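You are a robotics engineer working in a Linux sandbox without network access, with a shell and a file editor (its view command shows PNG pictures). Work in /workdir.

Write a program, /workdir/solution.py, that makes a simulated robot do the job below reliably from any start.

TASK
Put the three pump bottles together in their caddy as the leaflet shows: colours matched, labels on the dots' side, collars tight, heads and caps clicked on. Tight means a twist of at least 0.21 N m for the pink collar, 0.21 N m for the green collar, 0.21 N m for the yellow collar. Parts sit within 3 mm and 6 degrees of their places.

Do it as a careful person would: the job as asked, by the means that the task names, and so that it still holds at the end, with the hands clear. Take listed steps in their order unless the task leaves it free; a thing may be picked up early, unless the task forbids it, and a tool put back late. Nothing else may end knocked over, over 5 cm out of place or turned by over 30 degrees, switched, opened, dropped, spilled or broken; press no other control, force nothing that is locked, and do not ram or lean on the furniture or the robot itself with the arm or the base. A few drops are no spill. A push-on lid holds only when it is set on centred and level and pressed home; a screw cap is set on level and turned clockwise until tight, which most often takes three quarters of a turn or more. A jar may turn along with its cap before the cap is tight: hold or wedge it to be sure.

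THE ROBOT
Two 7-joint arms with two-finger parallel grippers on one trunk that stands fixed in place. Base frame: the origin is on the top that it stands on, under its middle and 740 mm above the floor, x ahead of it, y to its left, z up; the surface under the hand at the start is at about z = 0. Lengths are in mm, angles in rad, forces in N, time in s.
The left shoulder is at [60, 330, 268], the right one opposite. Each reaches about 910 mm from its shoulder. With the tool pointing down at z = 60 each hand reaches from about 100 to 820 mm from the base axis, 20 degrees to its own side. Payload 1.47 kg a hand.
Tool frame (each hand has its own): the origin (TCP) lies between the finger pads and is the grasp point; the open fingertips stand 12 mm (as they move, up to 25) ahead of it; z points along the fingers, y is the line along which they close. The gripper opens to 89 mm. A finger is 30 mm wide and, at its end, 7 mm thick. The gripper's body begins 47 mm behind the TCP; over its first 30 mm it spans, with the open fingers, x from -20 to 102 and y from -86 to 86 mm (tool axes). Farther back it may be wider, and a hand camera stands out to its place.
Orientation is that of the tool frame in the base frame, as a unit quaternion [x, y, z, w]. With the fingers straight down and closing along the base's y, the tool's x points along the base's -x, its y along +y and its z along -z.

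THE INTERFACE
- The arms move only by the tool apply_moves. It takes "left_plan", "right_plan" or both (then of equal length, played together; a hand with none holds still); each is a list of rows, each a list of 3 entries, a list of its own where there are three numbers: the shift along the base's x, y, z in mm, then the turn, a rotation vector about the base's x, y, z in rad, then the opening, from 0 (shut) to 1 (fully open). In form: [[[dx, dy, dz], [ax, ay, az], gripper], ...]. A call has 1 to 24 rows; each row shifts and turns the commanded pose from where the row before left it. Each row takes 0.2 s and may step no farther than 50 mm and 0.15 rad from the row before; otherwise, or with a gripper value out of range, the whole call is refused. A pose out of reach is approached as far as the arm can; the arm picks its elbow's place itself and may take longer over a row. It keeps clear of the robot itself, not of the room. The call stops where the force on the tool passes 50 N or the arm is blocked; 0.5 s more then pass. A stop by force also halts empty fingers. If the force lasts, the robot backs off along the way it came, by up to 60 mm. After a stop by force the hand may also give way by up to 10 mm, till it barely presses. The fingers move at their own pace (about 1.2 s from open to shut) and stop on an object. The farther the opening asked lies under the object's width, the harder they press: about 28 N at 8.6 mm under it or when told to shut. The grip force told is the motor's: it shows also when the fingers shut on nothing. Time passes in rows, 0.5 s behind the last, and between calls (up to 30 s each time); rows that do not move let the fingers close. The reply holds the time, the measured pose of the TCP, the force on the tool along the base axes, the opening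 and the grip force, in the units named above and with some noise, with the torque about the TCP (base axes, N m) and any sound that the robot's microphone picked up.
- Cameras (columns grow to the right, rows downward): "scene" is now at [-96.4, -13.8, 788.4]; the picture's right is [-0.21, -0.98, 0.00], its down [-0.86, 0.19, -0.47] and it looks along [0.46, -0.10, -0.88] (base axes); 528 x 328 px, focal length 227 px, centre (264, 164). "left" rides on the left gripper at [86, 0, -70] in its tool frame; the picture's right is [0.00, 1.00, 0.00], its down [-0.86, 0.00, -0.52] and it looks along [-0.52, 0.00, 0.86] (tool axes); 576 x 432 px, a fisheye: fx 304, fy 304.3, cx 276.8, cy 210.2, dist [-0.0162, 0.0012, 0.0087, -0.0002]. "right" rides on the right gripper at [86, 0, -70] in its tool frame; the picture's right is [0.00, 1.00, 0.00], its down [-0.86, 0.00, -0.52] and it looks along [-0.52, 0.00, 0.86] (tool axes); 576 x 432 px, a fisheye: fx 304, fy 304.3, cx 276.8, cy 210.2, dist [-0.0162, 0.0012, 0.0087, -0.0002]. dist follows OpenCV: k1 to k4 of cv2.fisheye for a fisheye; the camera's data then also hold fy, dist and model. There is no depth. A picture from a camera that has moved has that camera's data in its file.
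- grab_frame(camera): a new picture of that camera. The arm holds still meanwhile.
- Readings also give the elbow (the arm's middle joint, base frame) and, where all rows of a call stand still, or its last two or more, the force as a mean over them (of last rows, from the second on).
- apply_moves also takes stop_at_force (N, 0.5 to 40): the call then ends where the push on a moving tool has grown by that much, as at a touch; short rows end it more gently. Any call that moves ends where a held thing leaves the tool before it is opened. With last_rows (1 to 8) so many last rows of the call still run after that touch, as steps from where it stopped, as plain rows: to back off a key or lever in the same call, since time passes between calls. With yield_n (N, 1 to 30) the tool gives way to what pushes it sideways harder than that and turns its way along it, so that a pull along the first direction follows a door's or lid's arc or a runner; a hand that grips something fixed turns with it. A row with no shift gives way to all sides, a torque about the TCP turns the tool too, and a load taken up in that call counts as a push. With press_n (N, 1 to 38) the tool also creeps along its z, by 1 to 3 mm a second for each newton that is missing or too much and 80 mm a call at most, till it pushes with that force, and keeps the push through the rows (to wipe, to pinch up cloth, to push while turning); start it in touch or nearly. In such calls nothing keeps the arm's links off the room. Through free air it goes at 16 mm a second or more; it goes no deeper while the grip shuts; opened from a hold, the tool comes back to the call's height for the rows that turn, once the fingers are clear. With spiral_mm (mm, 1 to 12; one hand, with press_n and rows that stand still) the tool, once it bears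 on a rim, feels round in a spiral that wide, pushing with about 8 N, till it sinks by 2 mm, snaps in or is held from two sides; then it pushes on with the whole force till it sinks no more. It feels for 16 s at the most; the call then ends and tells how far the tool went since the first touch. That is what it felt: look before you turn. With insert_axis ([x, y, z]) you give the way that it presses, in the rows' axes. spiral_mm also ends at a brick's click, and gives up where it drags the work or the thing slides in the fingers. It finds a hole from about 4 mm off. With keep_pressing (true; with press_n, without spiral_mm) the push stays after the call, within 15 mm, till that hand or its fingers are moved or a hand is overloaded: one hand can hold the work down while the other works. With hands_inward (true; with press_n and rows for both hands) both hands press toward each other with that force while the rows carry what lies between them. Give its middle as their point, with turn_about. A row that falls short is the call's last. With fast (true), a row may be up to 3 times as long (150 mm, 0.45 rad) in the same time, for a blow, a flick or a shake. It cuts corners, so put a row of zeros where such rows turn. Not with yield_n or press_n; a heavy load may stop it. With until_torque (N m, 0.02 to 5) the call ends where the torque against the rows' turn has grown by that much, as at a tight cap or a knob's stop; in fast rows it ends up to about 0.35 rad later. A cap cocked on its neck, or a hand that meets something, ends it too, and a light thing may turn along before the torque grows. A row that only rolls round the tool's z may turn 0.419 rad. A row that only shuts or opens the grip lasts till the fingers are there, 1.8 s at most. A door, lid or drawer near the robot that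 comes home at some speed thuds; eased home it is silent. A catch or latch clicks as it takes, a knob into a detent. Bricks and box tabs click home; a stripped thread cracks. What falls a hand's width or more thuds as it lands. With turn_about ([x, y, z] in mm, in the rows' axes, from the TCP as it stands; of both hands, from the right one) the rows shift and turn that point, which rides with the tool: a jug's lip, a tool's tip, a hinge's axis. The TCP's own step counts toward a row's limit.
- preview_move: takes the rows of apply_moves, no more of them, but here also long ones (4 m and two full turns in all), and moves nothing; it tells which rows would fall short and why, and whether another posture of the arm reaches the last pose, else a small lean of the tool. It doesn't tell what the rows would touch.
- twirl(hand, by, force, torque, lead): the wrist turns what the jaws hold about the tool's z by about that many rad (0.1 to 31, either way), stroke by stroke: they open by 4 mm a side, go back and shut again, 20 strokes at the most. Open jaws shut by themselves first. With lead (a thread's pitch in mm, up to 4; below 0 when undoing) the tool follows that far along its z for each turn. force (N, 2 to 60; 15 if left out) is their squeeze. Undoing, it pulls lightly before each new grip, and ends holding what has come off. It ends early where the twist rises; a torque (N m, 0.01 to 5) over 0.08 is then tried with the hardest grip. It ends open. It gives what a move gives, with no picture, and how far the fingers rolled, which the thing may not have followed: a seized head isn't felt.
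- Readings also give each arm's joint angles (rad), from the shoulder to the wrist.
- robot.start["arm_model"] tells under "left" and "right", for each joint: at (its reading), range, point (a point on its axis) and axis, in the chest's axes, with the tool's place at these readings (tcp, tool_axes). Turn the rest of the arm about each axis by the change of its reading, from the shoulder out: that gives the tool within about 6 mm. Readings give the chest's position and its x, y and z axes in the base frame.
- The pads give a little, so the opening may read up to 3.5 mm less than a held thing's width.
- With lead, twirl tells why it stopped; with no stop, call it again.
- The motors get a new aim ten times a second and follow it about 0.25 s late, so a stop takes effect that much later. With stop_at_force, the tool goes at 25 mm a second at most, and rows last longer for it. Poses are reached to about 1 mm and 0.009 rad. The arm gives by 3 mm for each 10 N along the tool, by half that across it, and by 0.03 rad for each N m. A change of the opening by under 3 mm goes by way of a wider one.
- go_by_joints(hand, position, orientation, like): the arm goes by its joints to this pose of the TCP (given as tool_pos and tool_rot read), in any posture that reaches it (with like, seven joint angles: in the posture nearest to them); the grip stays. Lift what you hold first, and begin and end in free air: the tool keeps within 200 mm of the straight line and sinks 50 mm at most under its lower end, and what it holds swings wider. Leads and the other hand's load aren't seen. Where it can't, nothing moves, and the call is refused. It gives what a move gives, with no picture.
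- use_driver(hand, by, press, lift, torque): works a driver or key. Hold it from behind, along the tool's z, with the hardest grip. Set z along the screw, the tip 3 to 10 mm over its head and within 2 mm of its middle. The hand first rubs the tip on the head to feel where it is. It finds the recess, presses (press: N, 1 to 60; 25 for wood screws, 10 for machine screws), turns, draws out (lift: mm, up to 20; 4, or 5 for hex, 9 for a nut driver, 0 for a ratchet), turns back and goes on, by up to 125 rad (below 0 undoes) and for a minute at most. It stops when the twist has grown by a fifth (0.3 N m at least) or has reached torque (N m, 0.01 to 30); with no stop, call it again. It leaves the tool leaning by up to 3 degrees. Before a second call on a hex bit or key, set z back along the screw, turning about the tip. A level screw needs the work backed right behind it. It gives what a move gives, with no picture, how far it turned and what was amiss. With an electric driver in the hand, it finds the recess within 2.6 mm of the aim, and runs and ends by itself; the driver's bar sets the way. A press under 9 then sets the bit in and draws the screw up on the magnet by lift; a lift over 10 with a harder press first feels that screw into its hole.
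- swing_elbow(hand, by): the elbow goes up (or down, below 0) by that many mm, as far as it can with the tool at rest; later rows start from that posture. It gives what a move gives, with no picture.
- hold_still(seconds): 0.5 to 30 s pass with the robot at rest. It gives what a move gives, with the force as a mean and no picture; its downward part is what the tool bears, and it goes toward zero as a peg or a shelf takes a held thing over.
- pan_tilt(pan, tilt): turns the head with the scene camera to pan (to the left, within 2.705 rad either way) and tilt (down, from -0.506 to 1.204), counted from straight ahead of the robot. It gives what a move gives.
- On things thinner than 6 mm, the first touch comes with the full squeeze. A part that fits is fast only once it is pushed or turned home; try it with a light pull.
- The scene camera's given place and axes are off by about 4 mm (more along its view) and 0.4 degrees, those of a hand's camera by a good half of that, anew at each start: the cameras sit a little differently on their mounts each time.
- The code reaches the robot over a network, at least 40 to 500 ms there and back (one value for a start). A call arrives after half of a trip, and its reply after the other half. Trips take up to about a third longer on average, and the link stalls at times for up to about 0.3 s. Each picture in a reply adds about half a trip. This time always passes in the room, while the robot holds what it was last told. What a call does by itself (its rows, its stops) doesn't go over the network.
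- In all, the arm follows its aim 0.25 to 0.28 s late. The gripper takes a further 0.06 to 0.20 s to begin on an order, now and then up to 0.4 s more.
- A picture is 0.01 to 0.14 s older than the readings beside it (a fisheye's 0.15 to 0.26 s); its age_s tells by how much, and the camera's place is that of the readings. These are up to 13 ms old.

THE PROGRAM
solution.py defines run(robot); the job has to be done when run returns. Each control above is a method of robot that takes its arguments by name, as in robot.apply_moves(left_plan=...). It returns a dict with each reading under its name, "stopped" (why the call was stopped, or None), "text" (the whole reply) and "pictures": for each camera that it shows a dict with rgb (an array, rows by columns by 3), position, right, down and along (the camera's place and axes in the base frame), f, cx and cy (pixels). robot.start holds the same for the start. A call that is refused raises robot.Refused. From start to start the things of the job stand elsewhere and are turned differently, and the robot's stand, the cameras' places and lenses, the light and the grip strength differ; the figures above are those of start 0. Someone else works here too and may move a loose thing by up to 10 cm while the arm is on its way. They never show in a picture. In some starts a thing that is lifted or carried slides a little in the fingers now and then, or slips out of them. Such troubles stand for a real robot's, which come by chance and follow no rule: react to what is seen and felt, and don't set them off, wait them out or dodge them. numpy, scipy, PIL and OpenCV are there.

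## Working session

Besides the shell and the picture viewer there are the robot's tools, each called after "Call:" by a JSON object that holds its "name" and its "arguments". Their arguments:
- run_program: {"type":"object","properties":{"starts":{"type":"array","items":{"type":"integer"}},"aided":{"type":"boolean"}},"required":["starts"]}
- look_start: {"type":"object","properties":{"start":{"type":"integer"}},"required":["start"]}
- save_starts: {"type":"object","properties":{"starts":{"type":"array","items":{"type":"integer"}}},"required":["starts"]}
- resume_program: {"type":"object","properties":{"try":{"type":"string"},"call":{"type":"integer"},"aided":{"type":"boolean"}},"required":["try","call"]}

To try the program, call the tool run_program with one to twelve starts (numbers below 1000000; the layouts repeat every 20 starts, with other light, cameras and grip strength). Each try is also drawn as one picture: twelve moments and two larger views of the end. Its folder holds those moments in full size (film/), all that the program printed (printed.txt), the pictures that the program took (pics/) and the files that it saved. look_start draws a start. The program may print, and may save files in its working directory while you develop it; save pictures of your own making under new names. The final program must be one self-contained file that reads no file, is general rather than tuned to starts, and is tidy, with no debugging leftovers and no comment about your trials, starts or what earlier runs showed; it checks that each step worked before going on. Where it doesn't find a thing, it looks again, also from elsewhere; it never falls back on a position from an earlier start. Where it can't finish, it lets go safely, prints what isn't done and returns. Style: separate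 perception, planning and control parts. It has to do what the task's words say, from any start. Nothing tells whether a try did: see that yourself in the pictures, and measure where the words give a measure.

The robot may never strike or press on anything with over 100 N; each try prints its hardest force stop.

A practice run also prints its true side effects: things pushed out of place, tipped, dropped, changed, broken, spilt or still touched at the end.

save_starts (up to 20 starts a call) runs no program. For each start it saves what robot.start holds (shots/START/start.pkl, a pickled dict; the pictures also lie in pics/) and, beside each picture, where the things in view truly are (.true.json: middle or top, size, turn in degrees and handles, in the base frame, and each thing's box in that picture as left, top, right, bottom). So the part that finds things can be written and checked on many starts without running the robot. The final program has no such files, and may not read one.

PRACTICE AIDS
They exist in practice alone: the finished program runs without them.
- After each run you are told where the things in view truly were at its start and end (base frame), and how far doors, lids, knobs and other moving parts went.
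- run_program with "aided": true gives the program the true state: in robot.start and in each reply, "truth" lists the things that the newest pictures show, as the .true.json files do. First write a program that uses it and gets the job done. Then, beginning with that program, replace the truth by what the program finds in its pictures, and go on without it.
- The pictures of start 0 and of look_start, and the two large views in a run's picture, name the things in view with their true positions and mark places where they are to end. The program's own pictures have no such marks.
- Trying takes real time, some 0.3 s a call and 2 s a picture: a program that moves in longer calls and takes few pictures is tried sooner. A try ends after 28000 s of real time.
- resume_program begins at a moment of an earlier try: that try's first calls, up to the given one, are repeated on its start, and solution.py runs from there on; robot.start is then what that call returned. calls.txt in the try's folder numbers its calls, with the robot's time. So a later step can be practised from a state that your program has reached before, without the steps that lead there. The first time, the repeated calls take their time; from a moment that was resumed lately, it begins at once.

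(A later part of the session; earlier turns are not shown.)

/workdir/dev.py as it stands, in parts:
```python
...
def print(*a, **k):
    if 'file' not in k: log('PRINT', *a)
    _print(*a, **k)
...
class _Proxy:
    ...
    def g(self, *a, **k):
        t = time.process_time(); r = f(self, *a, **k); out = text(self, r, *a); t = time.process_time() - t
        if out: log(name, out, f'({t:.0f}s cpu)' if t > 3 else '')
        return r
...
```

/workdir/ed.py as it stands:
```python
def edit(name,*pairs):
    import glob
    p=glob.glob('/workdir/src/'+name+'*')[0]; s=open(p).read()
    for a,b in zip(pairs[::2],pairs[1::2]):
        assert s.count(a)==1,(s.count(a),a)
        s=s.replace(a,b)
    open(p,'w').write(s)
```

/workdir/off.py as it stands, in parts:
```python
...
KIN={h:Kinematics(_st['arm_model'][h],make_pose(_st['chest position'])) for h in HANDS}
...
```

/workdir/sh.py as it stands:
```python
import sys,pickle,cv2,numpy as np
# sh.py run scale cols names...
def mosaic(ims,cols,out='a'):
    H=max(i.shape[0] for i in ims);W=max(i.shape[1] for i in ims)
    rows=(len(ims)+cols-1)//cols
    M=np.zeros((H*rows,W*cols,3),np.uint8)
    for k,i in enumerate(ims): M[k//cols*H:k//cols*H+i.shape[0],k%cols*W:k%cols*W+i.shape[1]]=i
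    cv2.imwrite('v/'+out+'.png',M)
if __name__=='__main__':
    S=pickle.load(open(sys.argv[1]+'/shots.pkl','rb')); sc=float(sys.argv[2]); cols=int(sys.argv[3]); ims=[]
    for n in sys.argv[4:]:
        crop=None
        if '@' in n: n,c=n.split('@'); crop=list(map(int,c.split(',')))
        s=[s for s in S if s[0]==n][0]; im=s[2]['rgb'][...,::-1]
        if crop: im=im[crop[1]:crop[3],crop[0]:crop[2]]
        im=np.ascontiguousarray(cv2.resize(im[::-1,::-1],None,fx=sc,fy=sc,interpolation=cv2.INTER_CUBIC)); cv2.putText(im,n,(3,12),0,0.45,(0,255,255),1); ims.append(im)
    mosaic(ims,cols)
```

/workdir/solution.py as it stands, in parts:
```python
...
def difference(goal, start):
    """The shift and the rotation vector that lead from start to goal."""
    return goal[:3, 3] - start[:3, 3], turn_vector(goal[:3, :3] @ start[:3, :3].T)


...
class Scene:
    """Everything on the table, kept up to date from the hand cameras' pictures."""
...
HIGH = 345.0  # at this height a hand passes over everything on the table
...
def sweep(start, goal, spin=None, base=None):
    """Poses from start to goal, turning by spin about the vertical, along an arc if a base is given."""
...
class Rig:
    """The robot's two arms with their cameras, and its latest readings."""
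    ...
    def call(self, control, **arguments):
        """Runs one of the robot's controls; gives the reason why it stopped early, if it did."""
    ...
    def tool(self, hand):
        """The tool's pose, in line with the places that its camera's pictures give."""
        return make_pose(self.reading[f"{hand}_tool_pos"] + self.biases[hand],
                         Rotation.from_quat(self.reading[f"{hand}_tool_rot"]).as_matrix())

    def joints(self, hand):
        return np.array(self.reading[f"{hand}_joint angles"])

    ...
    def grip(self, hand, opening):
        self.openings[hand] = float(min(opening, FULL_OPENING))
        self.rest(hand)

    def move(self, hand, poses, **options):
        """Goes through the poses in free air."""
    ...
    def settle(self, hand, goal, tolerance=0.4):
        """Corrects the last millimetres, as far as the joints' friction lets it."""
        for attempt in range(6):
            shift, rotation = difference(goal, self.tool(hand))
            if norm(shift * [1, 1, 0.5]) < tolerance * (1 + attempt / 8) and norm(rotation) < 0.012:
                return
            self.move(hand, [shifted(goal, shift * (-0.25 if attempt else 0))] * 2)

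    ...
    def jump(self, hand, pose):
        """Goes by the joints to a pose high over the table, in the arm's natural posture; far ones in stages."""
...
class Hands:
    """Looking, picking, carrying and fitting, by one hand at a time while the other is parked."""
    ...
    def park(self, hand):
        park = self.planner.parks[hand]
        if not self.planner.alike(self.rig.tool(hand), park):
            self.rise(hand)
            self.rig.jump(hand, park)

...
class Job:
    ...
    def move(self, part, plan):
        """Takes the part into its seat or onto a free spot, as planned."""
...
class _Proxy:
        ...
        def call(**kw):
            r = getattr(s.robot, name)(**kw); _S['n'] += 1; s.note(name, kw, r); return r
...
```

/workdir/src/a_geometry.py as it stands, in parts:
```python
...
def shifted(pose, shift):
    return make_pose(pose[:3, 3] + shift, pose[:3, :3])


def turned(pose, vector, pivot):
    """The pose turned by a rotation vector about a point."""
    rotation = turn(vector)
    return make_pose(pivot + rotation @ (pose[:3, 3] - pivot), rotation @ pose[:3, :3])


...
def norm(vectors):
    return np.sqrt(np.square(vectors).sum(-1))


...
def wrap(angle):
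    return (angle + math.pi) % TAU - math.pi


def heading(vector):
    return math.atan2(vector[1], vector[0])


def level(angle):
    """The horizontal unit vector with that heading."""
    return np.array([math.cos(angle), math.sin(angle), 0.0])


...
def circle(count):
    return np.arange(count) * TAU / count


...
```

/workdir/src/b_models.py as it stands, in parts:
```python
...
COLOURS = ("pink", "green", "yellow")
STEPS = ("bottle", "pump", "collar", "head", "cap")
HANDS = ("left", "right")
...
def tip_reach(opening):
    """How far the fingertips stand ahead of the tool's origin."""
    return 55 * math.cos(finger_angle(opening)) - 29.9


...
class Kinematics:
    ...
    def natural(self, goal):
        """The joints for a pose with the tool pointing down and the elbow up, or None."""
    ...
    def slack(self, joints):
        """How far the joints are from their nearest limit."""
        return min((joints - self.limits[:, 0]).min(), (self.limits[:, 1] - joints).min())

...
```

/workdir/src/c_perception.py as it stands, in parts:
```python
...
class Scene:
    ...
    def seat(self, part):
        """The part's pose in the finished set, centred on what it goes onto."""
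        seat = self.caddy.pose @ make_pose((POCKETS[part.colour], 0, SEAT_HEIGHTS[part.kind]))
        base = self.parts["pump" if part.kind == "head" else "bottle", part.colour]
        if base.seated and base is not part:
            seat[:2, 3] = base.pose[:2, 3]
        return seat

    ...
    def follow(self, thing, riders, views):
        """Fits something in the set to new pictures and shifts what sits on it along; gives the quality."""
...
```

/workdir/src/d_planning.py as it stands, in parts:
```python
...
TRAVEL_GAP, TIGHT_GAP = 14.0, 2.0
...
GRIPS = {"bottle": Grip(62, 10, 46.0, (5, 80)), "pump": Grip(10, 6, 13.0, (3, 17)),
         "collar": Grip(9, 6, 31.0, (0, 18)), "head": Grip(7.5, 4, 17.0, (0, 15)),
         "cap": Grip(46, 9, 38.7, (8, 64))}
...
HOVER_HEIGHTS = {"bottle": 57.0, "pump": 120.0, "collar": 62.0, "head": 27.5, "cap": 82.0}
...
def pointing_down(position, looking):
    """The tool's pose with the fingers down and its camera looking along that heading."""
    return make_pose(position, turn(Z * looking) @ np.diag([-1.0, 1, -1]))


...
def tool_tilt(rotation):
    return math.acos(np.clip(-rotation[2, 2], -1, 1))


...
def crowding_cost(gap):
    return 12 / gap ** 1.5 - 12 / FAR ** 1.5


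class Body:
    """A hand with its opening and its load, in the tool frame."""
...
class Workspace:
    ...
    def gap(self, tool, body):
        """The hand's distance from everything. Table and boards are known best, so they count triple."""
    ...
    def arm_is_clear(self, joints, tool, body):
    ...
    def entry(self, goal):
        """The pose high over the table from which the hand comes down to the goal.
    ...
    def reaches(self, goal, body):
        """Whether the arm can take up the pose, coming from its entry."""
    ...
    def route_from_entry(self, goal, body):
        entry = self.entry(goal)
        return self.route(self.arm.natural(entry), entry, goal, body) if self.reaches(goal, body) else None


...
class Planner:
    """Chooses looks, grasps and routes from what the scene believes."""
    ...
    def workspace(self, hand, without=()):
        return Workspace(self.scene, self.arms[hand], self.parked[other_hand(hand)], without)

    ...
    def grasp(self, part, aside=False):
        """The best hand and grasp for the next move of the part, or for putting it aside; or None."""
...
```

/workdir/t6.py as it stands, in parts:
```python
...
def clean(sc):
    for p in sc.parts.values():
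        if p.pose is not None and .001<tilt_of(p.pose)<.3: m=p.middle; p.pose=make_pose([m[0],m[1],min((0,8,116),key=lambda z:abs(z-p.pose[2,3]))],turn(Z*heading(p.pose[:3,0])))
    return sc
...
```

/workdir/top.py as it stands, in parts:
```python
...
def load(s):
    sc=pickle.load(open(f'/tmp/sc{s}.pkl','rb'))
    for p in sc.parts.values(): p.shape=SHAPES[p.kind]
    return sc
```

```bash
cat /tmp/a1.txt /tmp/a2.txt
```

```text
100
    66s
    green bottle l r575 tilt15>seat gap6.3 op60 4.5s look 255 0.1s
    green collar r r382 tilt15>15 gap7.6 op45 7.0s look 150 0.0s
    green head r r170 tilt23>23 gap8.6 op31 2.1s look 150 0.0s
    green head l r446 tilt0>0 gap11.6 op31 10.1s look 150 0.0s
    green head l r446 tilt0>0 gap11.6 op31 11.3s look 150 0.0s
    green head l r446 tilt0>0 gap11.6 op31 10.7s look 150 0.0s
    pink cap l r137 tilt30>30 gap25.0 op53 3.4s look 185 0.0s
101
    36s
    yellow bottle l r233 tilt8>seat gap25.0 op60 0.3s look 150 0.0s
    green pump r r418 tilt0>seat gap5.7 op27 4.9s look 220 0.0s
    green collar r r126 tilt30>30 gap8.4 op45 3.9s look 185 0.0s
    yellow collar l r658 tilt0>seat gap9.0 op45 3.7s look 185 0.0s
    green head r r516 tilt0>seat gap3.3 op31 2.0s look 150 0.0s
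    yellow cap l r136 tilt30>30 gap19.0 op53 1.7s look 185 0.0s
    yellow cap l r228 tilt15>15 gap25.0 op53 2.5s look 150 0.0s
    yellow cap l r228 tilt15>15 gap25.0 op53 2.5s look 150 0.0s
    yellow cap l r228 tilt15>15 gap25.0 op53 2.5s look 150 0.0s
102
    50s
    green bottle l r150 tilt23>seat gap25.0 op60 0.5s look 185 0.0s
    yellow bottle l r172 tilt15>seat gap18.7 op60 0.7s look 150 0.0s
    pink pump r r282 tilt0>seat gap5.7 op27 3.1s look 220 0.0s
    green pump r r303 tilt0>seat gap5.6 op27 4.7s look 220 0.0s
    yellow pump r r284 tilt0>seat gap5.7 op27 4.7s look 220 0.0s
    pink head r r192 tilt38>38 gap7.3 op31 5.5s look 185 0.0s
    yellow head l r580 tilt7>8 gap9.6 op31 6.7s look 185 0.1s
    yellow head r r235 tilt8>8 gap9.0 op31 4.9s look 150 0.0s
    yellow head r r235 tilt8>8 gap9.0 op31 5.3s look 150 0.0s
    yellow head r r235 tilt8>8 gap9.0 op31 4.8s look 150 0.0s
    yellow cap l r385 tilt0>0 gap25.0 op53 0.6s look 150 0.0s
    yellow cap l r285 tilt37>53 gap15.6 op53 0.3s look 150 0.0s
103
    90s
    green collar r r224 tilt8>8 gap9.5 op45 25.8s look 150 0.0s
    pink head r r124 tilt30>30 gap10.1 op31 2.6s look 185 0.0s
    pink head l r450 tilt0>0 gap11.6 op31 5.7s look 150 0.0s
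    pink head l r450 tilt0>0 gap11.6 op31 5.2s look 150 0.0s
    pink head l r450 tilt0>0 gap11.6 op31 5.7s look 150 0.0s
    green head r r198 tilt52>15 gap6.1 op42 1.7s look 185 0.0s
    yellow head r r153 tilt45>45 gap6.3 op33 24.0s look 185 0.1s
    green cap l r277 tilt46>seat gap25.0 op53 0.6s look 150 0.0s
104
    54s
    green bottle l r133 tilt38>38 gap4.3 op53 1.4s look 185 0.0s
    green bottle l r228 tilt15>15 gap25.0 op60 1.0s look 150 0.0s
    green bottle l r228 tilt15>15 gap25.0 op60 1.1s look 150 0.0s
    green bottle l r228 tilt15>15 gap25.0 op60 1.2s look 150 0.0s
    pink pump r r404 tilt0>seat gap5.7 op27 3.1s look 220 0.0s
    green pump r r418 tilt0>seat gap5.7 op27 5.7s look 220 0.0s
    pink collar r r459 tilt15>15 gap9.0 op45 4.3s look 150 0.0s
    green collar r r166 tilt23>23 gap10.2 op45 5.2s look 150 0.1s
    green head r r527 tilt8>8 gap7.1 op43 13.4s look 150 0.0s
    yellow head r r338 tilt0>seat gap2.6 op31 0.6s look 150 0.0s
    pink cap l r228 tilt8>8 gap25.0 op53 3.0s look 150 0.0s
105
    90s
    pink bottle: NONE 2s at [175. 314.  49.] tilt 0
    green bottle l r171 tilt23>seat gap15.6 op60 2.2s look 150 0.1s
    yellow bottle l r310 tilt38>52 gap22.8 op60 0.3s look 150 0.0s
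    green pump r r309 tilt0>seat gap5.7 op27 5.1s look 220 0.0s
    pink collar r r94 tilt37>38 gap2.9 op45 8.6s look 185 0.0s
    green collar: NONE 23s at [ 305. -331.   17.] tilt 0
    yellow collar r r148 tilt30>30 gap8.4 op45 3.4s look 185 0.1s
    pink head r r106 tilt45>45 gap3.6 op33 11.1s look 185 0.1s
    green head l r641 tilt15>15 gap9.5 op31 6.1s look 150 0.0s
    green head l r626 tilt0>0 gap15.3 op31 5.3s look 150 0.0s
    yellow head: NONE 8s at [ 142. -209.    9.] tilt 90
    yellow cap l r319 tilt0>seat gap4.9 op53 2.9s look 185 0.1s
106
    40s
    pink bottle l r153 tilt23>seat gap25.0 op60 0.3s look 185 0.1s
    green bottle l r486 tilt0>0 gap25.0 op60 0.3s look 150 0.0s
    green bottle l r239 tilt30>60 gap18.4 op60 0.4s look 150 0.0s
    green pump r r408 tilt0>seat gap5.7 op27 4.4s look 220 0.0s
    pink head r r523 tilt7>8 gap7.8 op38 1.8s look 185 0.0s
    green head r r233 tilt46>15 gap10.1 op43 0.4s look 150 0.0s
    green head r r228 tilt8>8 gap9.1 op31 6.8s look 150 0.0s
    green head r r228 tilt8>8 gap9.2 op31 6.9s look 150 0.0s
    green head r r228 tilt8>8 gap9.2 op31 6.3s look 150 0.0s
    yellow cap l r383 tilt37>52 gap15.2 op53 0.3s look 150 0.0s
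107
    60s
    pink bottle l r148 tilt30>30 gap12.5 op60 0.9s look 185 0.1s
    pink bottle r r594 tilt38>52 gap16.6 op60 0.7s look 150 0.0s
    yellow bottle l r586 tilt30>30 gap6.6 op60 2.4s look 150 0.1s
    pink collar r r158 tilt22>23 gap10.0 op45 5.2s look 185 0.1s
    yellow collar r r225 tilt8>8 gap11.5 op45 2.0s look 150 0.0s
    pink head r r464 tilt15>15 gap5.0 op33 3.1s look 150 0.0s
    green head r r161 tilt23>23 gap6.7 op41 4.3s look 185 0.1s
    green head r r240 tilt8>8 gap9.0 op31 6.7s look 150 0.0s
    green head r r240 tilt8>8 gap9.0 op31 7.8s look 150 0.0s
    green head r r240 tilt8>8 gap9.0 op31 7.8s look 150 0.0s
110
    199s
    pink bottle l r110 tilt30>seat gap13.6 op60 0.6s look 185 0.0s
    yellow bottle l r487 tilt0>0 gap25.0 op60 2.4s look 150 0.0s
    yellow bottle r r612 tilt23>seat gap25.0 op60 3.6s look 150 0.0s
    yellow pump r r370 tilt15>seat gap2.8 op27 14.3s look 220 0.0s
    yellow collar r r433 tilt30>30 gap7.4 op45 6.6s look 150 0.0s
    yellow collar r r302 tilt0>0 gap12.9 op45 19.4s look 150 0.0s
    yellow collar r r302 tilt0>0 gap12.9 op45 20.3s look 150 0.0s
    yellow collar r r302 tilt0>0 gap12.9 op45 19.1s look 150 0.0s
    pink head r r99 tilt37>38 gap8.5 op33 4.7s look 185 0.1s
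    green head r r132 tilt30>30 gap5.7 op24 16.5s look 150 0.0s
    yellow head r r133 tilt30>30 gap7.9 op43 1.4s look 185 0.0s
    yellow head r r283 tilt8>60 gap12.7 op43 0.8s look 150 0.0s
    yellow head l r353 tilt0>0 gap10.1 op31 2.2s look 150 0.0s
    yellow head l r353 tilt0>0 gap10.1 op31 2.3s look 150 0.0s
    pink cap l r222 tilt8>8 gap25.0 op53 2.9s look 150 0.0s
    yellow cap r r420 tilt0>0 gap25.0 op53 16.4s look 150 0.0s
    yellow cap r r318 tilt0>0 gap25.0 op53 17.0s look 150 0.0s
    yellow cap r r318 tilt0>0 gap25.0 op53 17.2s look 150 0.0s
    yellow cap r r318 tilt0>0 gap25.0 op53 17.4s look 150 0.0s
111
    131s
    pink bottle l r283 tilt0>0 gap25.0 op60 0.8s look 150 0.0s
    pink bottle l r327 tilt38>52 gap25.0 op60 0.3s look 150 0.0s
    yellow bottle l r116 tilt30>30 gap21.0 op60 1.1s look 185 0.0s
    yellow bottle l r221 tilt8>8 gap25.0 op60 3.6s look 150 0.0s
    yellow bottle l r221 tilt8>8 gap25.0 op60 3.8s look 150 0.0s
    yellow bottle l r221 tilt8>8 gap25.0 op60 4.0s look 150 0.0s
    pink pump r r396 tilt0>seat gap5.6 op27 3.1s look 220 0.0s
    green pump r r354 tilt0>seat gap5.7 op27 3.3s look 220 0.0s
    yellow pump r r369 tilt8>seat gap3.9 op27 8.6s look 220 0.0s
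    green collar r r164 tilt22>23 gap10.2 op45 3.3s look 150 0.1s
    yellow collar r r501 tilt0>0 gap12.8 op45 9.9s look 150 0.0s
    pink head r r410 tilt0>seat gap2.3 op31 0.4s look 150 0.0s
    green head r r342 tilt15>15 gap7.8 op43 4.5s look 150 0.0s
    green cap l r248 tilt8>8 gap25.0 op53 74.0s look 150 0.0s
    yellow cap l r474 tilt0>seat gap25.0 op53 3.2s look 150 0.0s
112
    52s
    pink bottle l r176 tilt15>seat gap25.0 op60 0.4s look 150 0.1s
    yellow bottle l r408 tilt16>38 gap17.3 op60 0.9s look 150 0.0s
    green pump r r417 tilt0>seat gap5.7 op27 4.8s look 220 0.0s
    pink collar r r174 tilt22>23 gap10.2 op45 2.7s look 150 0.0s
    yellow collar r r501 tilt0>seat gap4.3 op45 4.1s look 150 0.0s
    pink head r r354 tilt7>8 gap4.4 op43 3.9s look 150 0.0s
    pink head r r246 tilt8>8 gap9.0 op31 7.0s look 150 0.0s
    pink head r r246 tilt8>8 gap9.0 op31 7.6s look 150 0.0s
    pink head r r246 tilt8>8 gap9.0 op31 7.6s look 150 0.0s
    yellow head r r474 tilt7>8 gap5.9 op31 1.7s look 150 0.0s
113
    53s
    green bottle l r296 tilt45>45 gap20.7 op60 0.2s look 150 0.0s
    yellow bottle r r714 tilt8>seat gap21.7 op60 7.7s look 150 0.0s
    pink collar r r248 tilt7>8 gap2.4 op45 5.9s look 150 0.0s
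    green collar r r181 tilt21>0 gap19.0 op45 0.7s look 290 0.0s
    green head r r208 tilt15>15 gap10.0 op31 2.1s look 150 0.0s
    yellow head r r311 tilt15>15 gap5.0 op31 4.5s look 150 0.0s
    green cap l r194 tilt15>15 gap20.7 op53 14.7s look 185 0.1s
117
    35s
    green bottle l r311 tilt45>45 gap21.3 op60 2.2s look 150 0.0s
    yellow bottle l r368 tilt8>8 gap2.6 op53 5.2s look 150 0.0s
    yellow bottle l r318 tilt38>52 gap14.7 op60 0.6s look 150 0.0s
    green pump r r358 tilt0>seat gap5.7 op27 4.5s look 220 0.0s
    pink collar l r614 tilt0>seat gap15.0 op45 3.9s look 185 0.0s
    pink head r r110 tilt37>38 gap5.6 op38 4.1s look 185 0.1s
119
    54s
    pink bottle r r718 tilt8>seat gap25.0 op60 7.5s look 150 0.0s
    green bottle r r597 tilt7>seat gap12.4 op60 0.5s look 185 0.1s
    green collar r r364 tilt15>15 gap7.0 op45 3.8s look 150 0.0s
    yellow collar r r275 tilt21>8 gap16.9 op45 0.5s look 150 0.0s
    green head r r124 tilt30>30 gap10.5 op32 2.0s look 150 0.1s
    green head r r233 tilt8>8 gap9.0 op31 8.0s look 150 0.0s
    green head r r233 tilt8>8 gap9.0 op31 7.1s look 150 0.0s
    green head r r233 tilt8>8 gap9.0 op31 7.3s look 150 0.0s
```

```bash
cd /workdir && cat > t7.py <<'E'
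from t6 import *
def upto(s,kind,col):
    sc=clean(load(s)); pl=Planner(sc,KIN)
    for k in STEPS:
        for c in COLOURS:
            p=sc.parts[k,c]
            if (k,c)==(kind,col): return sc,pl,p
            p.pose=sc.seat(p); p.seated=True
for s,k,c in ((100,'head','green'),(101,'cap','yellow'),(104,'bottle','green'),(110,'collar','yellow'),(110,'cap','yellow'),(112,'head','pink')):
    sc,pl,p=upto(s,k,c); seat=sc.seat(p); print(s,k,c,seat[:3,3],heading(seat[:3,0]))
    for h in HANDS:
        sp=pl.workspace(h,[p]); g=GRIPS[k]; row=[]
        for a in circle(8):
            T=pointing_down(seat[:3,3]+Z*(g.height+tip_reach(g.width)-g.depth),heading(seat[:3,0])+a); b=Body(g.width+10)
            e=sp.entry(T); q=sp.arm.natural(e); q2=None if q is None else sp.arm.follow(q,T,12)
            row.append(f'g{sp.gap(T,b):.0f}/e{sp.gap(e,b):.0f}/{"n" if q is None else "f" if q2 is None else int(sp.arm_is_clear(q2,T,b))}/{int(sp.route_from_entry(shifted(T,Z*HOVER_HEIGHTS[k]),b) is not None)}')
        print('  ',h,round(norm((seat[:3,3]-KIN[h].base)[:2])),*row)
E
python3 t7.py
```

```text
100 head green [344.95 -34.55 135.76] -3.1172231643801998
   left 463 g10/e25/1/1 g10/e25/1/1 g10/e25/1/1 g10/e25/0/0 g10/e25/1/1 g10/e25/1/1 g10/e25/1/1 g10/e25/1/1
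   right 410 g10/e25/1/1 g10/e25/1/1 g10/e25/1/1 g10/e25/1/1 g10/e25/1/1 g10/e25/0/0 g10/e25/1/1 g10/e25/1/1
101 cap yellow [395.42  74.14  93.79] 1.5712607352345695
   left 422 g10/e25/1/1 g12/e25/1/1 g14/e25/1/1 g12/e25/1/1 g10/e25/1/1 g12/e25/0/0 g14/e25/1/1 g12/e25/1/1
   right 525 g10/e25/1/1 g12/e25/1/1 g14/e25/1/1 g12/e25/1/1 g10/e25/1/1 g12/e25/1/1 g14/e25/1/1 g12/e25/0/0
104 bottle green [350.18 -21.48   9.8 ] -2.329372280931372
   left 456 g23/e25/1/1 g12/e25/1/1 g4/e25/0/0 g12/e25/1/1 g23/e25/1/1 g12/e25/1/1 g4/e25/1/1 g12/e25/1/1
   right 423 g23/e25/1/1 g12/e25/1/1 g4/e25/1/1 g12/e25/1/1 g23/e25/0/0 g12/e25/1/1 g4/e25/1/1 g12/e25/1/1
110 collar yellow [ 166.74 -220.21  102.88] -1.9038329080238285
   left 560 g-39/e25/0/0 g-33/e25/0/0 g-33/e25/0/0 g-63/e25/0/0 g-63/e25/0/0 g-33/e25/0/0 g-33/e25/0/0 g-40/e25/0/0
   right 153 g9/e25/0/1 g1/e25/0/1 g3/e25/0/1 g-26/e25/0/1 g-20/e25/0/1 g1/e25/0/1 g3/e25/0/1 g9/e25/0/1
110 cap yellow [ 166.74 -220.21   93.88] -1.9038329080238285
   left 560 g-39/e25/0/0 g-34/e25/0/0 g-33/e25/0/0 g-64/e25/0/0 g-64/e25/0/0 g-34/e25/0/0 g-33/e25/0/0 g-40/e25/0/0
   right 153 g10/e25/0/1 g-2/e25/0/1 g1/e25/0/1 g-26/e25/0/1 g-20/e25/0/1 g-2/e25/0/1 g1/e25/0/1 g12/e25/0/1
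112 head pink [380.91  66.81 136.11] -1.505913629889949
   left 415 g10/e25/1/1 g10/e25/0/0 g10/e25/1/1 g10/e25/1/1 g10/e25/1/1 g10/e25/1/1 g10/e25/1/1 g10/e25/1/1
   right 510 g10/e25/1/1 g10/e25/1/1 g10/e25/1/1 g10/e25/0/0 g10/e25/1/1 g10/e25/1/1 g10/e25/1/1 g10/e25/1/1
```

```bash
cd /workdir && cat x2.py; python3 - <<'E'
from off import *
rows=[r for r in pickle.load(open('/tmp/pv3.pkl','rb')) if r[0]!='post']
rows+=[('own89',h,T,q) for tag,why,h,T,q,o,qo in pickle.load(open('/tmp/pv2.pkl','rb')) if tag=='own' and 'body' in why]
import collections
G=collections.defaultdict(list)
for tag,h,T,q in rows:
    if tool_tilt(T)<0.05:
        p=T[:3,3]-KIN[h].base; G[int(round(T[2,3],-1)),tag].append((round(norm(p[:2])),round(q[3],2),round(wrap(heading(T[:3,1])+math.pi/2-heading(p)),1)))
for k in sorted(G): print(k,sorted(G[k])[:12])
K=KIN['right']; print(K.limits)
for z in (40,80,110,130,150,165,200):
    print(z,[ (r,None if (q:=K.natural(pointing_down(K.base+[r,0,z],2.0))) is None else round(q[3],2)) for r in (130,140,150,160,170,180,200)], q)
import json
for s in range(20):
    t=[t for t in json.load(open(f'/workdir/shots/{s}/pics/000_scene.true.json'))['things'] if t['name']=='bottle caddy'][0]
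    c=np.array(t['centre'],float); P=[c+x*level(np.radians(t['yaw'])) for x in (-75,0,75)]
    print(s,c[:2],t['yaw'],[int(min(norm((p-K.base)[:2]) for K in KIN.values())) for p in P],[int(norm(p[:2])) for p in P])
E
```

```text
# ---- experiment
import json, time
def run(robot):
    sc=Scene(); rig=Rig(robot,sc); pl=Planner(sc,rig.arms); H=Hands(rig,sc,pl)
    for h in HANDS: H.park(h)
    rng=np.random.default_rng(int(robot.start['left_tool_pos'][0]*10))
    out=open('pv.txt','w')
    def pv(hand,poses,tag):
        P=[rig.tool(hand)]+poses; rows=[]
        for a,b in zip(P,P[1:]):
            d=difference(b,a); rows.append([d[0].tolist(),d[1].tolist(),rig.openings[hand]/89])
        try: r=robot.preview_move(**{hand+'_plan':rows}); t=r['text']
        except robot.Refused as e: t='REF '+str(e); r={}
        out.write(json.dumps(dict(tag=tag,hand=hand,poses=[p.round(4).tolist() for p in P],text=t,keys=list(r),q={h:rig.joints(h).tolist() for h in HANDS}))+'\n'); out.flush()
        return t
    t0=time.time()
    for hand in HANDS:
        s=1 if hand=='left' else -1
        ob=rig.arms[other_hand(hand)].base; mb=rig.arms[hand].base
        rig.jump(hand,pointing_down((330,s*100,HIGH),-s*0.7+math.pi))
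        for i in range(90):
            bearing=s*rng.uniform(-0.7,1.4); look=-s*0.9+math.pi+rng.uniform(-2.5,2.5); z=rng.choice([20,70,150,250,345])
            rig.openings[hand]=89
            a=pointing_down(220*level(bearing)*[1,.6,1]+Z*z+X*60,look); b=pointing_down(Z*z+20*X,look)
            t=pv(hand,[a,b],'post')
        rig.jump(hand,pointing_down(mb+[330,0,HIGH],math.pi))
        for op in (28,45,60):
          rig.grip(hand,op)
          for i in range(110):
            bearing=rng.uniform(-1.0,1.5)*s; rel=rng.uniform(-2.9,2.9) if i%2 else rng.uniform(-.7,.7); z={28:rng.uniform(14,26),45:rng.uniform(14,50),60:rng.uniform(20,90)}[op]; tilt=rng.uniform(0.15,1.05)
            a0=pointing_down(mb+330*level(bearing)+Z*250,math.pi+bearing*0.7+rel*0.5)
            a=pointing_down(mb+250*level(bearing)+Z*z,math.pi+bearing+rel); a=turned(a,level(bearing+math.pi/2+(rng.uniform(-.8,.8) if i%3==0 else 0))*tilt,a[:3,3]); b=shifted(a,-200*level(bearing))
            t=pv(hand,[a0,a,b],'own%d'%op)
        H.park(hand)
    print(time.time()-t0)
(20, 'own89') [(187, np.float64(3.19), -1.8), (187, np.float64(3.22), -0.4), (188, np.float64(3.14), 1.4), (190, np.float64(3.15), -2.6), (192, np.float64(3.14), -2.5), (192, np.float64(3.18), 2.3), (198, np.float64(3.12), 1.2), (199, np.float64(3.14), 1.8), (199, np.float64(3.16), 0.5), (199, np.float64(3.2), 2.7), (201, np.float64(3.1), 1.8), (201, np.float64(3.15), -0.4)]
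(60, 'own89') [(175, np.float64(3.17), 2.8), (201, np.float64(3.16), -2.7)]
(110, 'own89') [(137, np.float64(3.25), -2.0), (140, np.float64(3.22), -2.0), (146, np.float64(3.22), -2.0), (151, np.float64(3.22), 1.3), (154, np.float64(3.17), -1.6), (154, np.float64(3.21), 1.6), (154, np.float64(3.21), 1.8), (155, np.float64(3.21), -1.8), (155, np.float64(3.21), 1.8), (156, np.float64(3.17), 1.4), (156, np.float64(3.17), 1.6), (173, np.float64(3.17), 2.8)]
(200, 'own89') [(112, np.float64(2.99), 0.6), (114, np.float64(2.99), -0.7), (116, np.float64(2.99), -0.5), (116, np.float64(2.99), 0.8), (117, np.float64(2.99), 0.5), (118, np.float64(2.99), 0.5), (119, np.float64(2.98), -0.6), (119, np.float64(2.99), 0.4), (119, np.float64(2.99), 0.5), (120, np.float64(2.98), 0.8), (120, np.float64(2.98), 0.9), (120, np.float64(2.99), -0.5)]
[[-3.05  3.05]
 [-2.02  2.06]
 [-3.05  3.05]
 [-0.05  3.16]
 [-3.05  3.05]
 [-1.66  3.11]
 [-3.05  3.05]]
40 [(130, None), (140, None), (150, None), (160, None), (170, None), (180, None), (200, None)] None
80 [(130, None), (140, None), (150, None), (160, None), (170, None), (180, None), (200, None)] None
110 [(130, None), (140, None), (150, None), (160, None), (170, None), (180, None), (200, None)] None
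130 [(130, None), (140, None), (150, None), (160, None), (170, None), (180, None), (200, np.float64(3.05))] [-0.   -0.97 -0.    3.05 -0.    1.06  1.14]
150 [(130, None), (140, None), (150, None), (160, None), (170, None), (180, np.float64(3.05)), (200, np.float64(3.01))] [-0.   -1.01 -0.    3.01 -0.    1.14  1.14]
165 [(130, None), (140, None), (150, None), (160, np.float64(3.05)), (170, np.float64(3.03)), (180, np.float64(3.01)), (200, np.float64(2.97))] [-0.   -1.02 -0.    2.97 -0.    1.2   1.14]
200 [(130, np.float64(2.98)), (140, np.float64(2.97)), (150, np.float64(2.96)), (160, np.float64(2.94)), (170, np.float64(2.93)), (180, np.float64(2.91)), (200, np.float64(2.88))] [-0.   -1.04 -0.    2.88 -0.    1.31  1.14]
0 [344. -35.] -179.0 [465, 409, 360] [420, 345, 271]
1 [395.   0.] -90.0 [420, 470, 420] [402, 395, 402]
2 [305.  10.] -101.0 [357, 402, 352] [330, 305, 297]
3 [ 317. -128.] 42.0 [251, 326, 401] [316, 341, 380]
4 [350. -21.] -133.0 [451, 423, 348] [402, 350, 308]
5 [ 183. -105.] -16.0 [250, 256, 282] [139, 210, 284]
6 [423.  -2.] -111.0 [469, 489, 423] [454, 423, 402]
7 [361. -33.] -91.0 [417, 422, 372] [364, 362, 375]
8 [317.  33.] -169.0 [434, 392, 361] [393, 318, 244]
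9 [416.   3.] 81.0 [430, 483, 446] [410, 416, 434]
10 [ 191. -149.] -109.0 [295, 223, 153] [229, 242, 275]
11 [ 239. -184.] 164.0 [280, 230, 197] [372, 301, 233]
12 [387.  -8.] -86.0 [415, 458, 413] [387, 387, 400]
13 [206. -54.] 20.0 [261, 312, 371] [157, 212, 277]
14 [ 221. -127.] -81.0 [314, 258, 215] [215, 254, 307]
15 [395.   0.] -90.0 [420, 470, 420] [402, 395, 402]
16 [ 352. -143.] -23.0 [310, 346, 393] [304, 379, 454]
17 [323. -61.] -139.0 [450, 376, 301] [379, 328, 288]
18 [171. -87.] 86.0 [198, 267, 338] [231, 191, 176]
19 [ 367. -158.] 167.0 [410, 351, 300] [473, 399, 326]
```

```bash
cd /workdir && cat > x4.py <<'E'

def run(robot):
    np.set_printoptions(precision=2,suppress=True,linewidth=200)
    sc=Scene(); rig=Rig(robot,sc); pl=Planner(sc,rig.arms); H=Hands(rig,sc,pl)
    for h in HANDS: H.park(h)
    h='right'; K=rig.arms[h]; P=np.array([166.7,-220.2,0]); b=heading(P-K.base)
    def say(tag,goal):
        r=rig.reading; s,a=difference(goal,rig.tool(h))
        print(tag,'err',s,a,'q',rig.joints(h),'F',r[h+'_wrist_force'],{k:v for k,v in r.items() if ('reach' in k or k in('stopped','fingers rolled','strokes') or 'lean' in k) and v},r['time_s'])
    for rel in (math.pi,2.2,-2.2,1.57):
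        top=pointing_down(K.base+260*level(b)+Z*HIGH,b+rel); rig.jump(h,top); rig.grip(h,45)
        print('rel',rel)
        for z in (230,165,145,131,122):
            g=pointing_down(P+Z*z,b+rel)
            try: rig.move(h,sweep(rig.tool(h),g)); rig.settle(h,g,0.5)
            except Setback as e: print(e)
            say(z,g)
            if z==131:
                try: rig.call('twirl',hand=h,by=6.0,force=15.0,torque=0.3,lead=3.0)
                except Setback as e: print(e)
                say('twirl',g)
        rig.move(h,[shifted(rig.tool(h),Z*110)]); rig.move(h,[top])
E
cat src/[a-f]_*.py x4.py > solution.py
```

```text
(no output)
```

Call:
{"name": "run_program", "arguments": {"starts": [110], "aided": true}}

```text
start 110: the program ran to its end; ended at 108 s after 83 calls; force stops 0; side effects: none; picture: runs/018_start110/film.png
truly, at the start (base frame, mm): bottle caddy middle [191.0, -149.0, 20.0], turned -109.0 degrees; pink bottle middle [138.0, 254.0, 53.0], turned 46.0 degrees; pink pump middle [413.0, -510.0, 83.0], turned -90.0 degrees; green bottle middle [343.0, -88.0, 53.0], turned -73.0 degrees; green pump middle [413.0, -370.0, 83.0], turned -90.0 degrees; yellow bottle middle [544.0, 286.0, 53.0], turned -35.0 degrees; yellow pump middle [413.0, -440.0, 83.0], turned -90.0 degrees; pink collar middle [450.0, -632.0, 9.0], turned 36.0 degrees; pink pump head middle [57.0, -425.0, 8.0], turned -169.0 degrees; pink travel cap middle [280.0, 357.0, 32.0], turned -61.0 degrees; green collar middle [255.0, -618.0, 9.0], turned 42.0 degrees; green pump head middle [192.0, -307.0, 8.0], turned 77.0 degrees; green travel cap middle [209.0, 85.0, 40.0], turned 87.0 degrees; yellow collar middle [487.0, -403.0, 9.0], turned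 114.0 degrees; yellow pump head middle [192.0, -345.0, 8.0], turned -98.0 degrees; yellow travel cap middle [418.0, -111.0, 32.0], turned 50.0 degrees
truly, at the end (base frame, mm): bottle caddy middle [191.0, -149.0, 20.0], turned -109.0 degrees; pink bottle middle [138.0, 254.0, 53.0], turned 46.0 degrees; pink pump middle [413.0, -510.0, 83.0], turned -90.0 degrees; green bottle middle [343.0, -88.0, 53.0], turned -73.0 degrees; green pump middle [413.0, -370.0, 83.0], turned -90.0 degrees; yellow bottle middle [544.0, 286.0, 53.0], turned -35.0 degrees; yellow pump middle [413.0, -440.0, 83.0], turned -90.0 degrees; pink collar middle [450.0, -632.0, 9.0], turned 36.0 degrees; pink pump head middle [57.0, -425.0, 8.0], turned -169.0 degrees; pink travel cap middle [280.0, 357.0, 32.0], turned -61.0 degrees; green collar middle [255.0, -618.0, 9.0], turned 42.0 degrees; green pump head middle [192.0, -307.0, 8.0], turned 77.0 degrees; green travel cap middle [209.0, 85.0, 40.0], turned 87.0 degrees; yellow collar middle [487.0, -403.0, 9.0], turned 114.0 degrees; yellow pump head middle [192.0, -345.0, 8.0], turned -98.0 degrees; yellow travel cap middle [418.0, -111.0, 32.0], turned 50.0 degrees
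.1] {} 25.1
twirl err [ 0.   0.  -0.1] [-0.  0.  0.] q [ 0.78 -1.35  0.02  3.16  0.02  1.33 -0.02] F [0.2, -0.4, 0.2] {'stopped': 'the jaws are shut, and hold nothing'} 28.1
122 err [-0.6 -0.1 -0.3] [-0. -0. -0.] q [ 1.21 -1.44 -0.53  3.16 -0.53  1.43  0.42] F [0.5, 0.6, -0.6] {} 33.4
rel 2.2
230 err [ 0.3 -0.4 -1.1] [-0.  0.  0.] q [ 0.76 -1.28  0.02  2.86  0.02  1.57  0.91] F [0.1, -0.2, -0.3] {} 44.5
165 err [ 0.4  0.2 -0.1] [-0.  0.  0.] q [ 0.77 -1.34  0.03  3.06  0.03  1.42  0.91] F [0.1, 0.3, 0.6] {} 46.5
145 err [-0.1 -0.2  0.6] [-0. -0.  0.] q [ 0.77 -1.34  0.03  3.12  0.03  1.37  0.91] F [0.5, -0.3, -0.5] {} 47.2
131 err [0.3 0.1 0.1] [0.   0.01 0.  ] q [ 0.78 -1.36  0.04  3.16  0.04  1.33  0.92] F [-0.4, -0.1, 0.1] {} 48.1
twirl err [0.3 0.1 0.2] [0.   0.01 0.  ] q [ 0.78 -1.36  0.04  3.16  0.04  1.33  0.92] F [0.2, 0.2, -0.1] {'stopped': 'the jaws are shut, and hold nothing'} 50.9
122 err [0.1 0.5 0.2] [-0. -0.  0.] q [ 1.17 -1.42 -0.47  3.16 -0.47  1.41  1.32] F [0.0, -0.2, -0.5] {} 53.5
rel -2.2
230 err [-0.2  0.3  0.5] [ 0.   -0.01  0.  ] q [ 0.79 -1.27  0.    2.86  0.    1.56 -0.95] F [-0.2, 0.1, -0.7] {} 63.2
165 err [-0.3  0.6  0. ] [0. 0. 0.] q [ 0.79 -1.34  0.01  3.06  0.    1.42 -0.95] F [-0.3, 0.2, -0.4] {} 67.3
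145 err [-0.1 -0.1  0.3] [ 0. -0.  0.] q [ 0.79 -1.34  0.01  3.12  0.01  1.36 -0.94] F [-0.7, 0.4, -0.1] {} 69.2
131 err [0.4 0.2 0.2] [ 0. -0.  0.] q [ 0.8  -1.34  0.01  3.16  0.01  1.33 -0.94] F [0.2, -0.2, -0.1] {} 73.0
twirl err [-0.1 -0.3  0.4] [-0. -0.  0.] q [ 0.79 -1.35  0.    3.16  0.01  1.33 -0.95] F [0.1, -0.6, -1.1] {'stopped': 'the jaws are shut, and hold nothing'} 75.7
122 err [0.3 0.5 0.3] [ 0. -0. -0.] q [ 1.22 -1.45 -0.53  3.16 -0.53  1.44 -0.52] F [-0.5, -0.6, -0.3] {} 80.0
rel 1.57
230 err [0.3 0.1 0.4] [-0.   -0.01 -0.  ] q [ 0.75 -1.28  0.03  2.86  0.03  1.57  1.53] F [-0.5, -0.8, -0.6] {} 89.6
165 err [ 0.  -0.2  0.1] [ 0.  0. -0.] q [ 0.77 -1.34  0.04  3.06  0.03  1.42  1.54] F [0.5, 0.2, -0.1] {} 91.6
145 err [-0.1 -0.2  0. ] [-0.01 -0.01 -0.  ] q [ 0.76 -1.35  0.03  3.12  0.04  1.37  1.53] F [-0.1, -0.3, 0.1] {} 95.4
131 err [-0.2  0.5  0.3] [ 0.  0. -0.] q [ 0.77 -1.35  0.04  3.16  0.04  1.33  1.54] F [0.4, 0.2, -0.5] {} 97.2
twirl err [-0.1  0.5  0.4] [ 0.  0. -0.] q [ 0.77 -1.35  0.04  3.16  0.04  1.33  1.54] F [0.1, 0.2, -0.4] {'stopped': 'the jaws are shut, and hold nothing'} 99.9
122 err [0.4 0.3 0.1] [ 0.   -0.   -0.01] q [ 1.19 -1.43 -0.5   3.16 -0.49  1.42  1.96] F [-0.4, -0.4, -0.3] {} 104.5
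```

```bash
cd /workdir && python3 - <<'E'
from ed import edit
edit('b_','''        self.limits = np.array(model["range"])
''','''        self.limits = np.array(model["range"])
        self.limits[3, 1] += 0.1  # with its elbow folded shut, the arm gains a little by swinging it aside
''')
edit('d_','''        if joints is None or self.arm.slack(joints) < 0.06 or abs(joints[5]) < 0.12 or not 0.55 < joints[3] < 3:
            return False
''','''        if joints is None or self.arm.slack(joints) < 0.06 or abs(joints[5]) < 0.12:
            return False
        if not 0.55 < joints[3] < np.interp(tool[2, 3], [20, 120], [3.07, 3.19]):
            return False
''',
'''(reach > 215)''','''(reach > 250)''',
'''            return (crowding_cost(gap), goal) if gap > TIGHT_GAP and space.reaches(end, open_hand) else None
''','''            if gap < TIGHT_GAP or not space.reaches(end, open_hand):
                return None
            strokes = (-1.2, 1.2, 2.4) if part.kind == "collar" and grasp.attitude is None else ()
            cramped = sum(space.gap(turned(end, Z * roll, end[:3, 3]), open_hand) < TIGHT_GAP for roll in strokes)
            return crowding_cost(gap) + 2 * cramped, goal
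''')
E
(timeout 560 python3 t6.py 100 101 102 103 104 105 106 > /tmp/a1.txt 2>&1 &  timeout 560 python3 t6.py 107 110 111 112 113 117 119 > /tmp/a2.txt 2>&1; wait); cat /tmp/a1.txt /tmp/a2.txt | grep -v "pump r r[0-9]* tilt0>seat gap5"
```

```text
100
    18s
    green bottle l r575 tilt15>seat gap6.3 op60 2.7s look 255 0.0s
    green collar r r382 tilt15>15 gap7.6 op45 3.6s look 150 0.0s
    green head r r170 tilt15>15 gap6.6 op31 1.0s look 150 0.0s
    pink cap l r137 tilt15>15 gap25.0 op53 1.3s look 185 0.0s
101
    18s
    green collar r r126 tilt22>23 gap9.4 op45 2.7s look 185 0.0s
    green head r r516 tilt0>seat gap3.3 op31 1.0s look 150 0.0s
    yellow cap l r136 tilt23>22 gap23.0 op53 0.8s look 185 0.0s
    yellow cap r r607 tilt37>52 gap14.9 op53 0.6s look 150 0.0s
102
    19s
    green bottle l r150 tilt15>seat gap18.4 op60 0.3s look 185 0.0s
    yellow bottle l r172 tilt8>seat gap25.0 op60 0.3s look 150 0.0s
    pink head r r192 tilt30>30 gap5.9 op31 3.3s look 150 0.0s
    yellow head r r186 tilt15>15 gap9.9 op31 2.2s look 150 0.0s
    yellow cap l r385 tilt0>0 gap25.0 op53 0.4s look 150 0.0s
    yellow cap l r255 tilt37>53 gap14.2 op53 0.3s look 150 0.0s
103
    49s
    green collar r r224 tilt7>8 gap13.6 op45 22.2s look 150 0.0s
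    pink head r r124 tilt22>23 gap16.3 op31 1.6s look 185 0.0s
    green head r r198 tilt52>15 gap6.1 op42 0.7s look 150 0.0s
    yellow head r r153 tilt38>38 gap8.3 op33 12.4s look 150 0.0s
    green cap l r277 tilt46>seat gap25.0 op53 0.4s look 150 0.0s
104
    28s
    green bottle l r133 tilt30>30 gap4.2 op53 0.8s look 185 0.0s
    green bottle l r266 tilt38>52 gap24.5 op60 0.2s look 150 0.0s
    pink collar r r459 tilt15>15 gap9.0 op45 2.5s look 150 0.0s
    green collar r r166 tilt15>15 gap10.5 op45 2.6s look 150 0.0s
    green head r r527 tilt8>8 gap7.1 op43 7.8s look 150 0.0s
    yellow head r r338 tilt0>seat gap2.6 op31 0.4s look 150 0.0s
105
    42s
    pink bottle l r116 tilt23>23 gap3.5 op53 0.8s look 220 0.0s
    green bottle l r171 tilt8>seat gap22.0 op60 0.2s look 150 0.0s
    yellow bottle l r310 tilt38>52 gap22.8 op60 0.1s look 150 0.0s
    pink collar r r94 tilt30>30 gap7.7 op45 2.9s look 185 0.0s
    green collar r r245 tilt45>45 gap13.2 op45 12.7s look 150 0.0s
    yellow collar r r148 tilt23>23 gap10.0 op45 1.8s look 150 0.0s
    pink head r r106 tilt30>30 gap8.8 op42 4.3s look 185 0.0s
    green head r r255 tilt0>seat gap2.0 op31 0.4s look 150 0.0s
    yellow head: NONE 6s at [ 142. -209.    9.] tilt 90
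    yellow cap l r319 tilt0>seat gap4.9 op53 1.6s look 185 0.0s
106
    13s
    pink bottle l r153 tilt15>seat gap25.0 op60 0.2s look 150 0.0s
    green bottle l r486 tilt0>0 gap25.0 op60 0.2s look 150 0.0s
    green bottle r r258 tilt45>45 gap20.7 op60 0.2s look 150 0.0s
    pink head r r523 tilt7>8 gap7.8 op38 1.1s look 185 0.0s
    green head r r233 tilt8>52 gap14.5 op43 0.2s look 150 0.0s
    yellow cap l r383 tilt37>52 gap15.2 op53 0.2s look 150 0.0s
107
    23s
    pink bottle l r148 tilt23>23 gap12.5 op60 0.4s look 150 0.0s
    pink bottle r r594 tilt38>52 gap16.6 op60 0.4s look 150 0.0s
    yellow bottle l r586 tilt30>30 gap6.6 op60 1.8s look 150 0.0s
    pink collar r r158 tilt22>23 gap10.0 op45 3.2s look 150 0.0s
    yellow collar r r225 tilt7>8 gap11.5 op45 1.2s look 150 0.0s
    pink head r r464 tilt15>15 gap5.0 op33 1.9s look 150 0.0s
    green head r r161 tilt23>23 gap12.8 op31 2.4s look 150 0.0s
110
    33s
    pink bottle l r110 tilt23>seat gap13.7 op60 0.3s look 185 0.0s
    yellow bottle l r487 tilt0>0 gap25.0 op60 1.3s look 150 0.0s
    yellow bottle r r612 tilt15>seat gap25.0 op60 1.3s look 150 0.0s
    yellow collar r r433 tilt30>30 gap7.4 op45 4.0s look 150 0.0s
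    pink head r r99 tilt30>30 gap10.7 op33 3.0s look 150 0.0s
    green head r r132 tilt30>30 gap6.8 op33 9.0s look 150 0.0s
    yellow head r r133 tilt22>23 gap9.9 op43 0.7s look 185 0.0s
    yellow head r r283 tilt8>60 gap12.7 op43 0.7s look 150 0.0s
111
    18s
    pink bottle l r283 tilt0>0 gap25.0 op60 0.6s look 150 0.0s
    pink bottle l r327 tilt38>52 gap25.0 op60 0.3s look 150 0.0s
    yellow bottle l r116 tilt23>23 gap16.8 op60 0.8s look 185 0.0s
    green collar r r164 tilt15>15 gap10.5 op45 1.8s look 150 0.0s
    pink head r r410 tilt0>seat gap2.3 op31 0.3s look 150 0.0s
    green head r r342 tilt15>15 gap7.8 op43 2.7s look 150 0.0s
112
    20s
    pink bottle l r176 tilt8>seat gap25.0 op60 0.2s look 150 0.0s
    yellow bottle l r408 tilt16>38 gap17.3 op60 0.7s look 150 0.0s
    pink collar r r174 tilt15>15 gap12.4 op45 1.6s look 150 0.0s
    yellow collar r r501 tilt0>seat gap4.3 op45 2.3s look 150 0.0s
    pink head r r354 tilt7>8 gap4.4 op43 2.6s look 150 0.0s
    yellow head r r474 tilt7>8 gap5.9 op31 1.1s look 150 0.0s
113
    30s
    green bottle l r296 tilt45>45 gap20.7 op60 0.1s look 150 0.0s
    yellow bottle r r714 tilt8>seat gap21.7 op60 5.8s look 150 0.0s
    pink collar r r248 tilt0>seat gap4.7 op45 0.8s look 150 0.0s
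    green collar r r181 tilt13>8 gap20.8 op45 0.5s look 290 0.0s
    green head r r208 tilt7>8 gap9.0 op31 1.1s look 150 0.0s
    yellow head r r311 tilt15>15 gap5.0 op31 2.7s look 150 0.0s
    green cap l r194 tilt8>8 gap25.0 op53 8.9s look 150 0.0s
117
    23s
    green bottle l r311 tilt45>45 gap21.3 op60 1.3s look 150 0.0s
    yellow bottle l r368 tilt8>8 gap2.6 op53 2.8s look 150 0.0s
    yellow bottle l r318 tilt38>52 gap14.7 op60 0.3s look 150 0.0s
    pink head r r110 tilt30>30 gap7.6 op38 2.8s look 150 0.0s
119
    22s
    pink bottle r r718 tilt8>seat gap25.0 op60 5.5s look 150 0.0s
    green bottle l r187 tilt7>seat gap25.0 op60 0.2s look 150 0.0s
    green collar r r364 tilt15>15 gap7.0 op45 2.4s look 150 0.0s
    yellow collar r r275 tilt21>8 gap16.9 op45 0.4s look 150 0.0s
    green head r r124 tilt30>30 gap10.3 op31 1.3s look 150 0.0s
```

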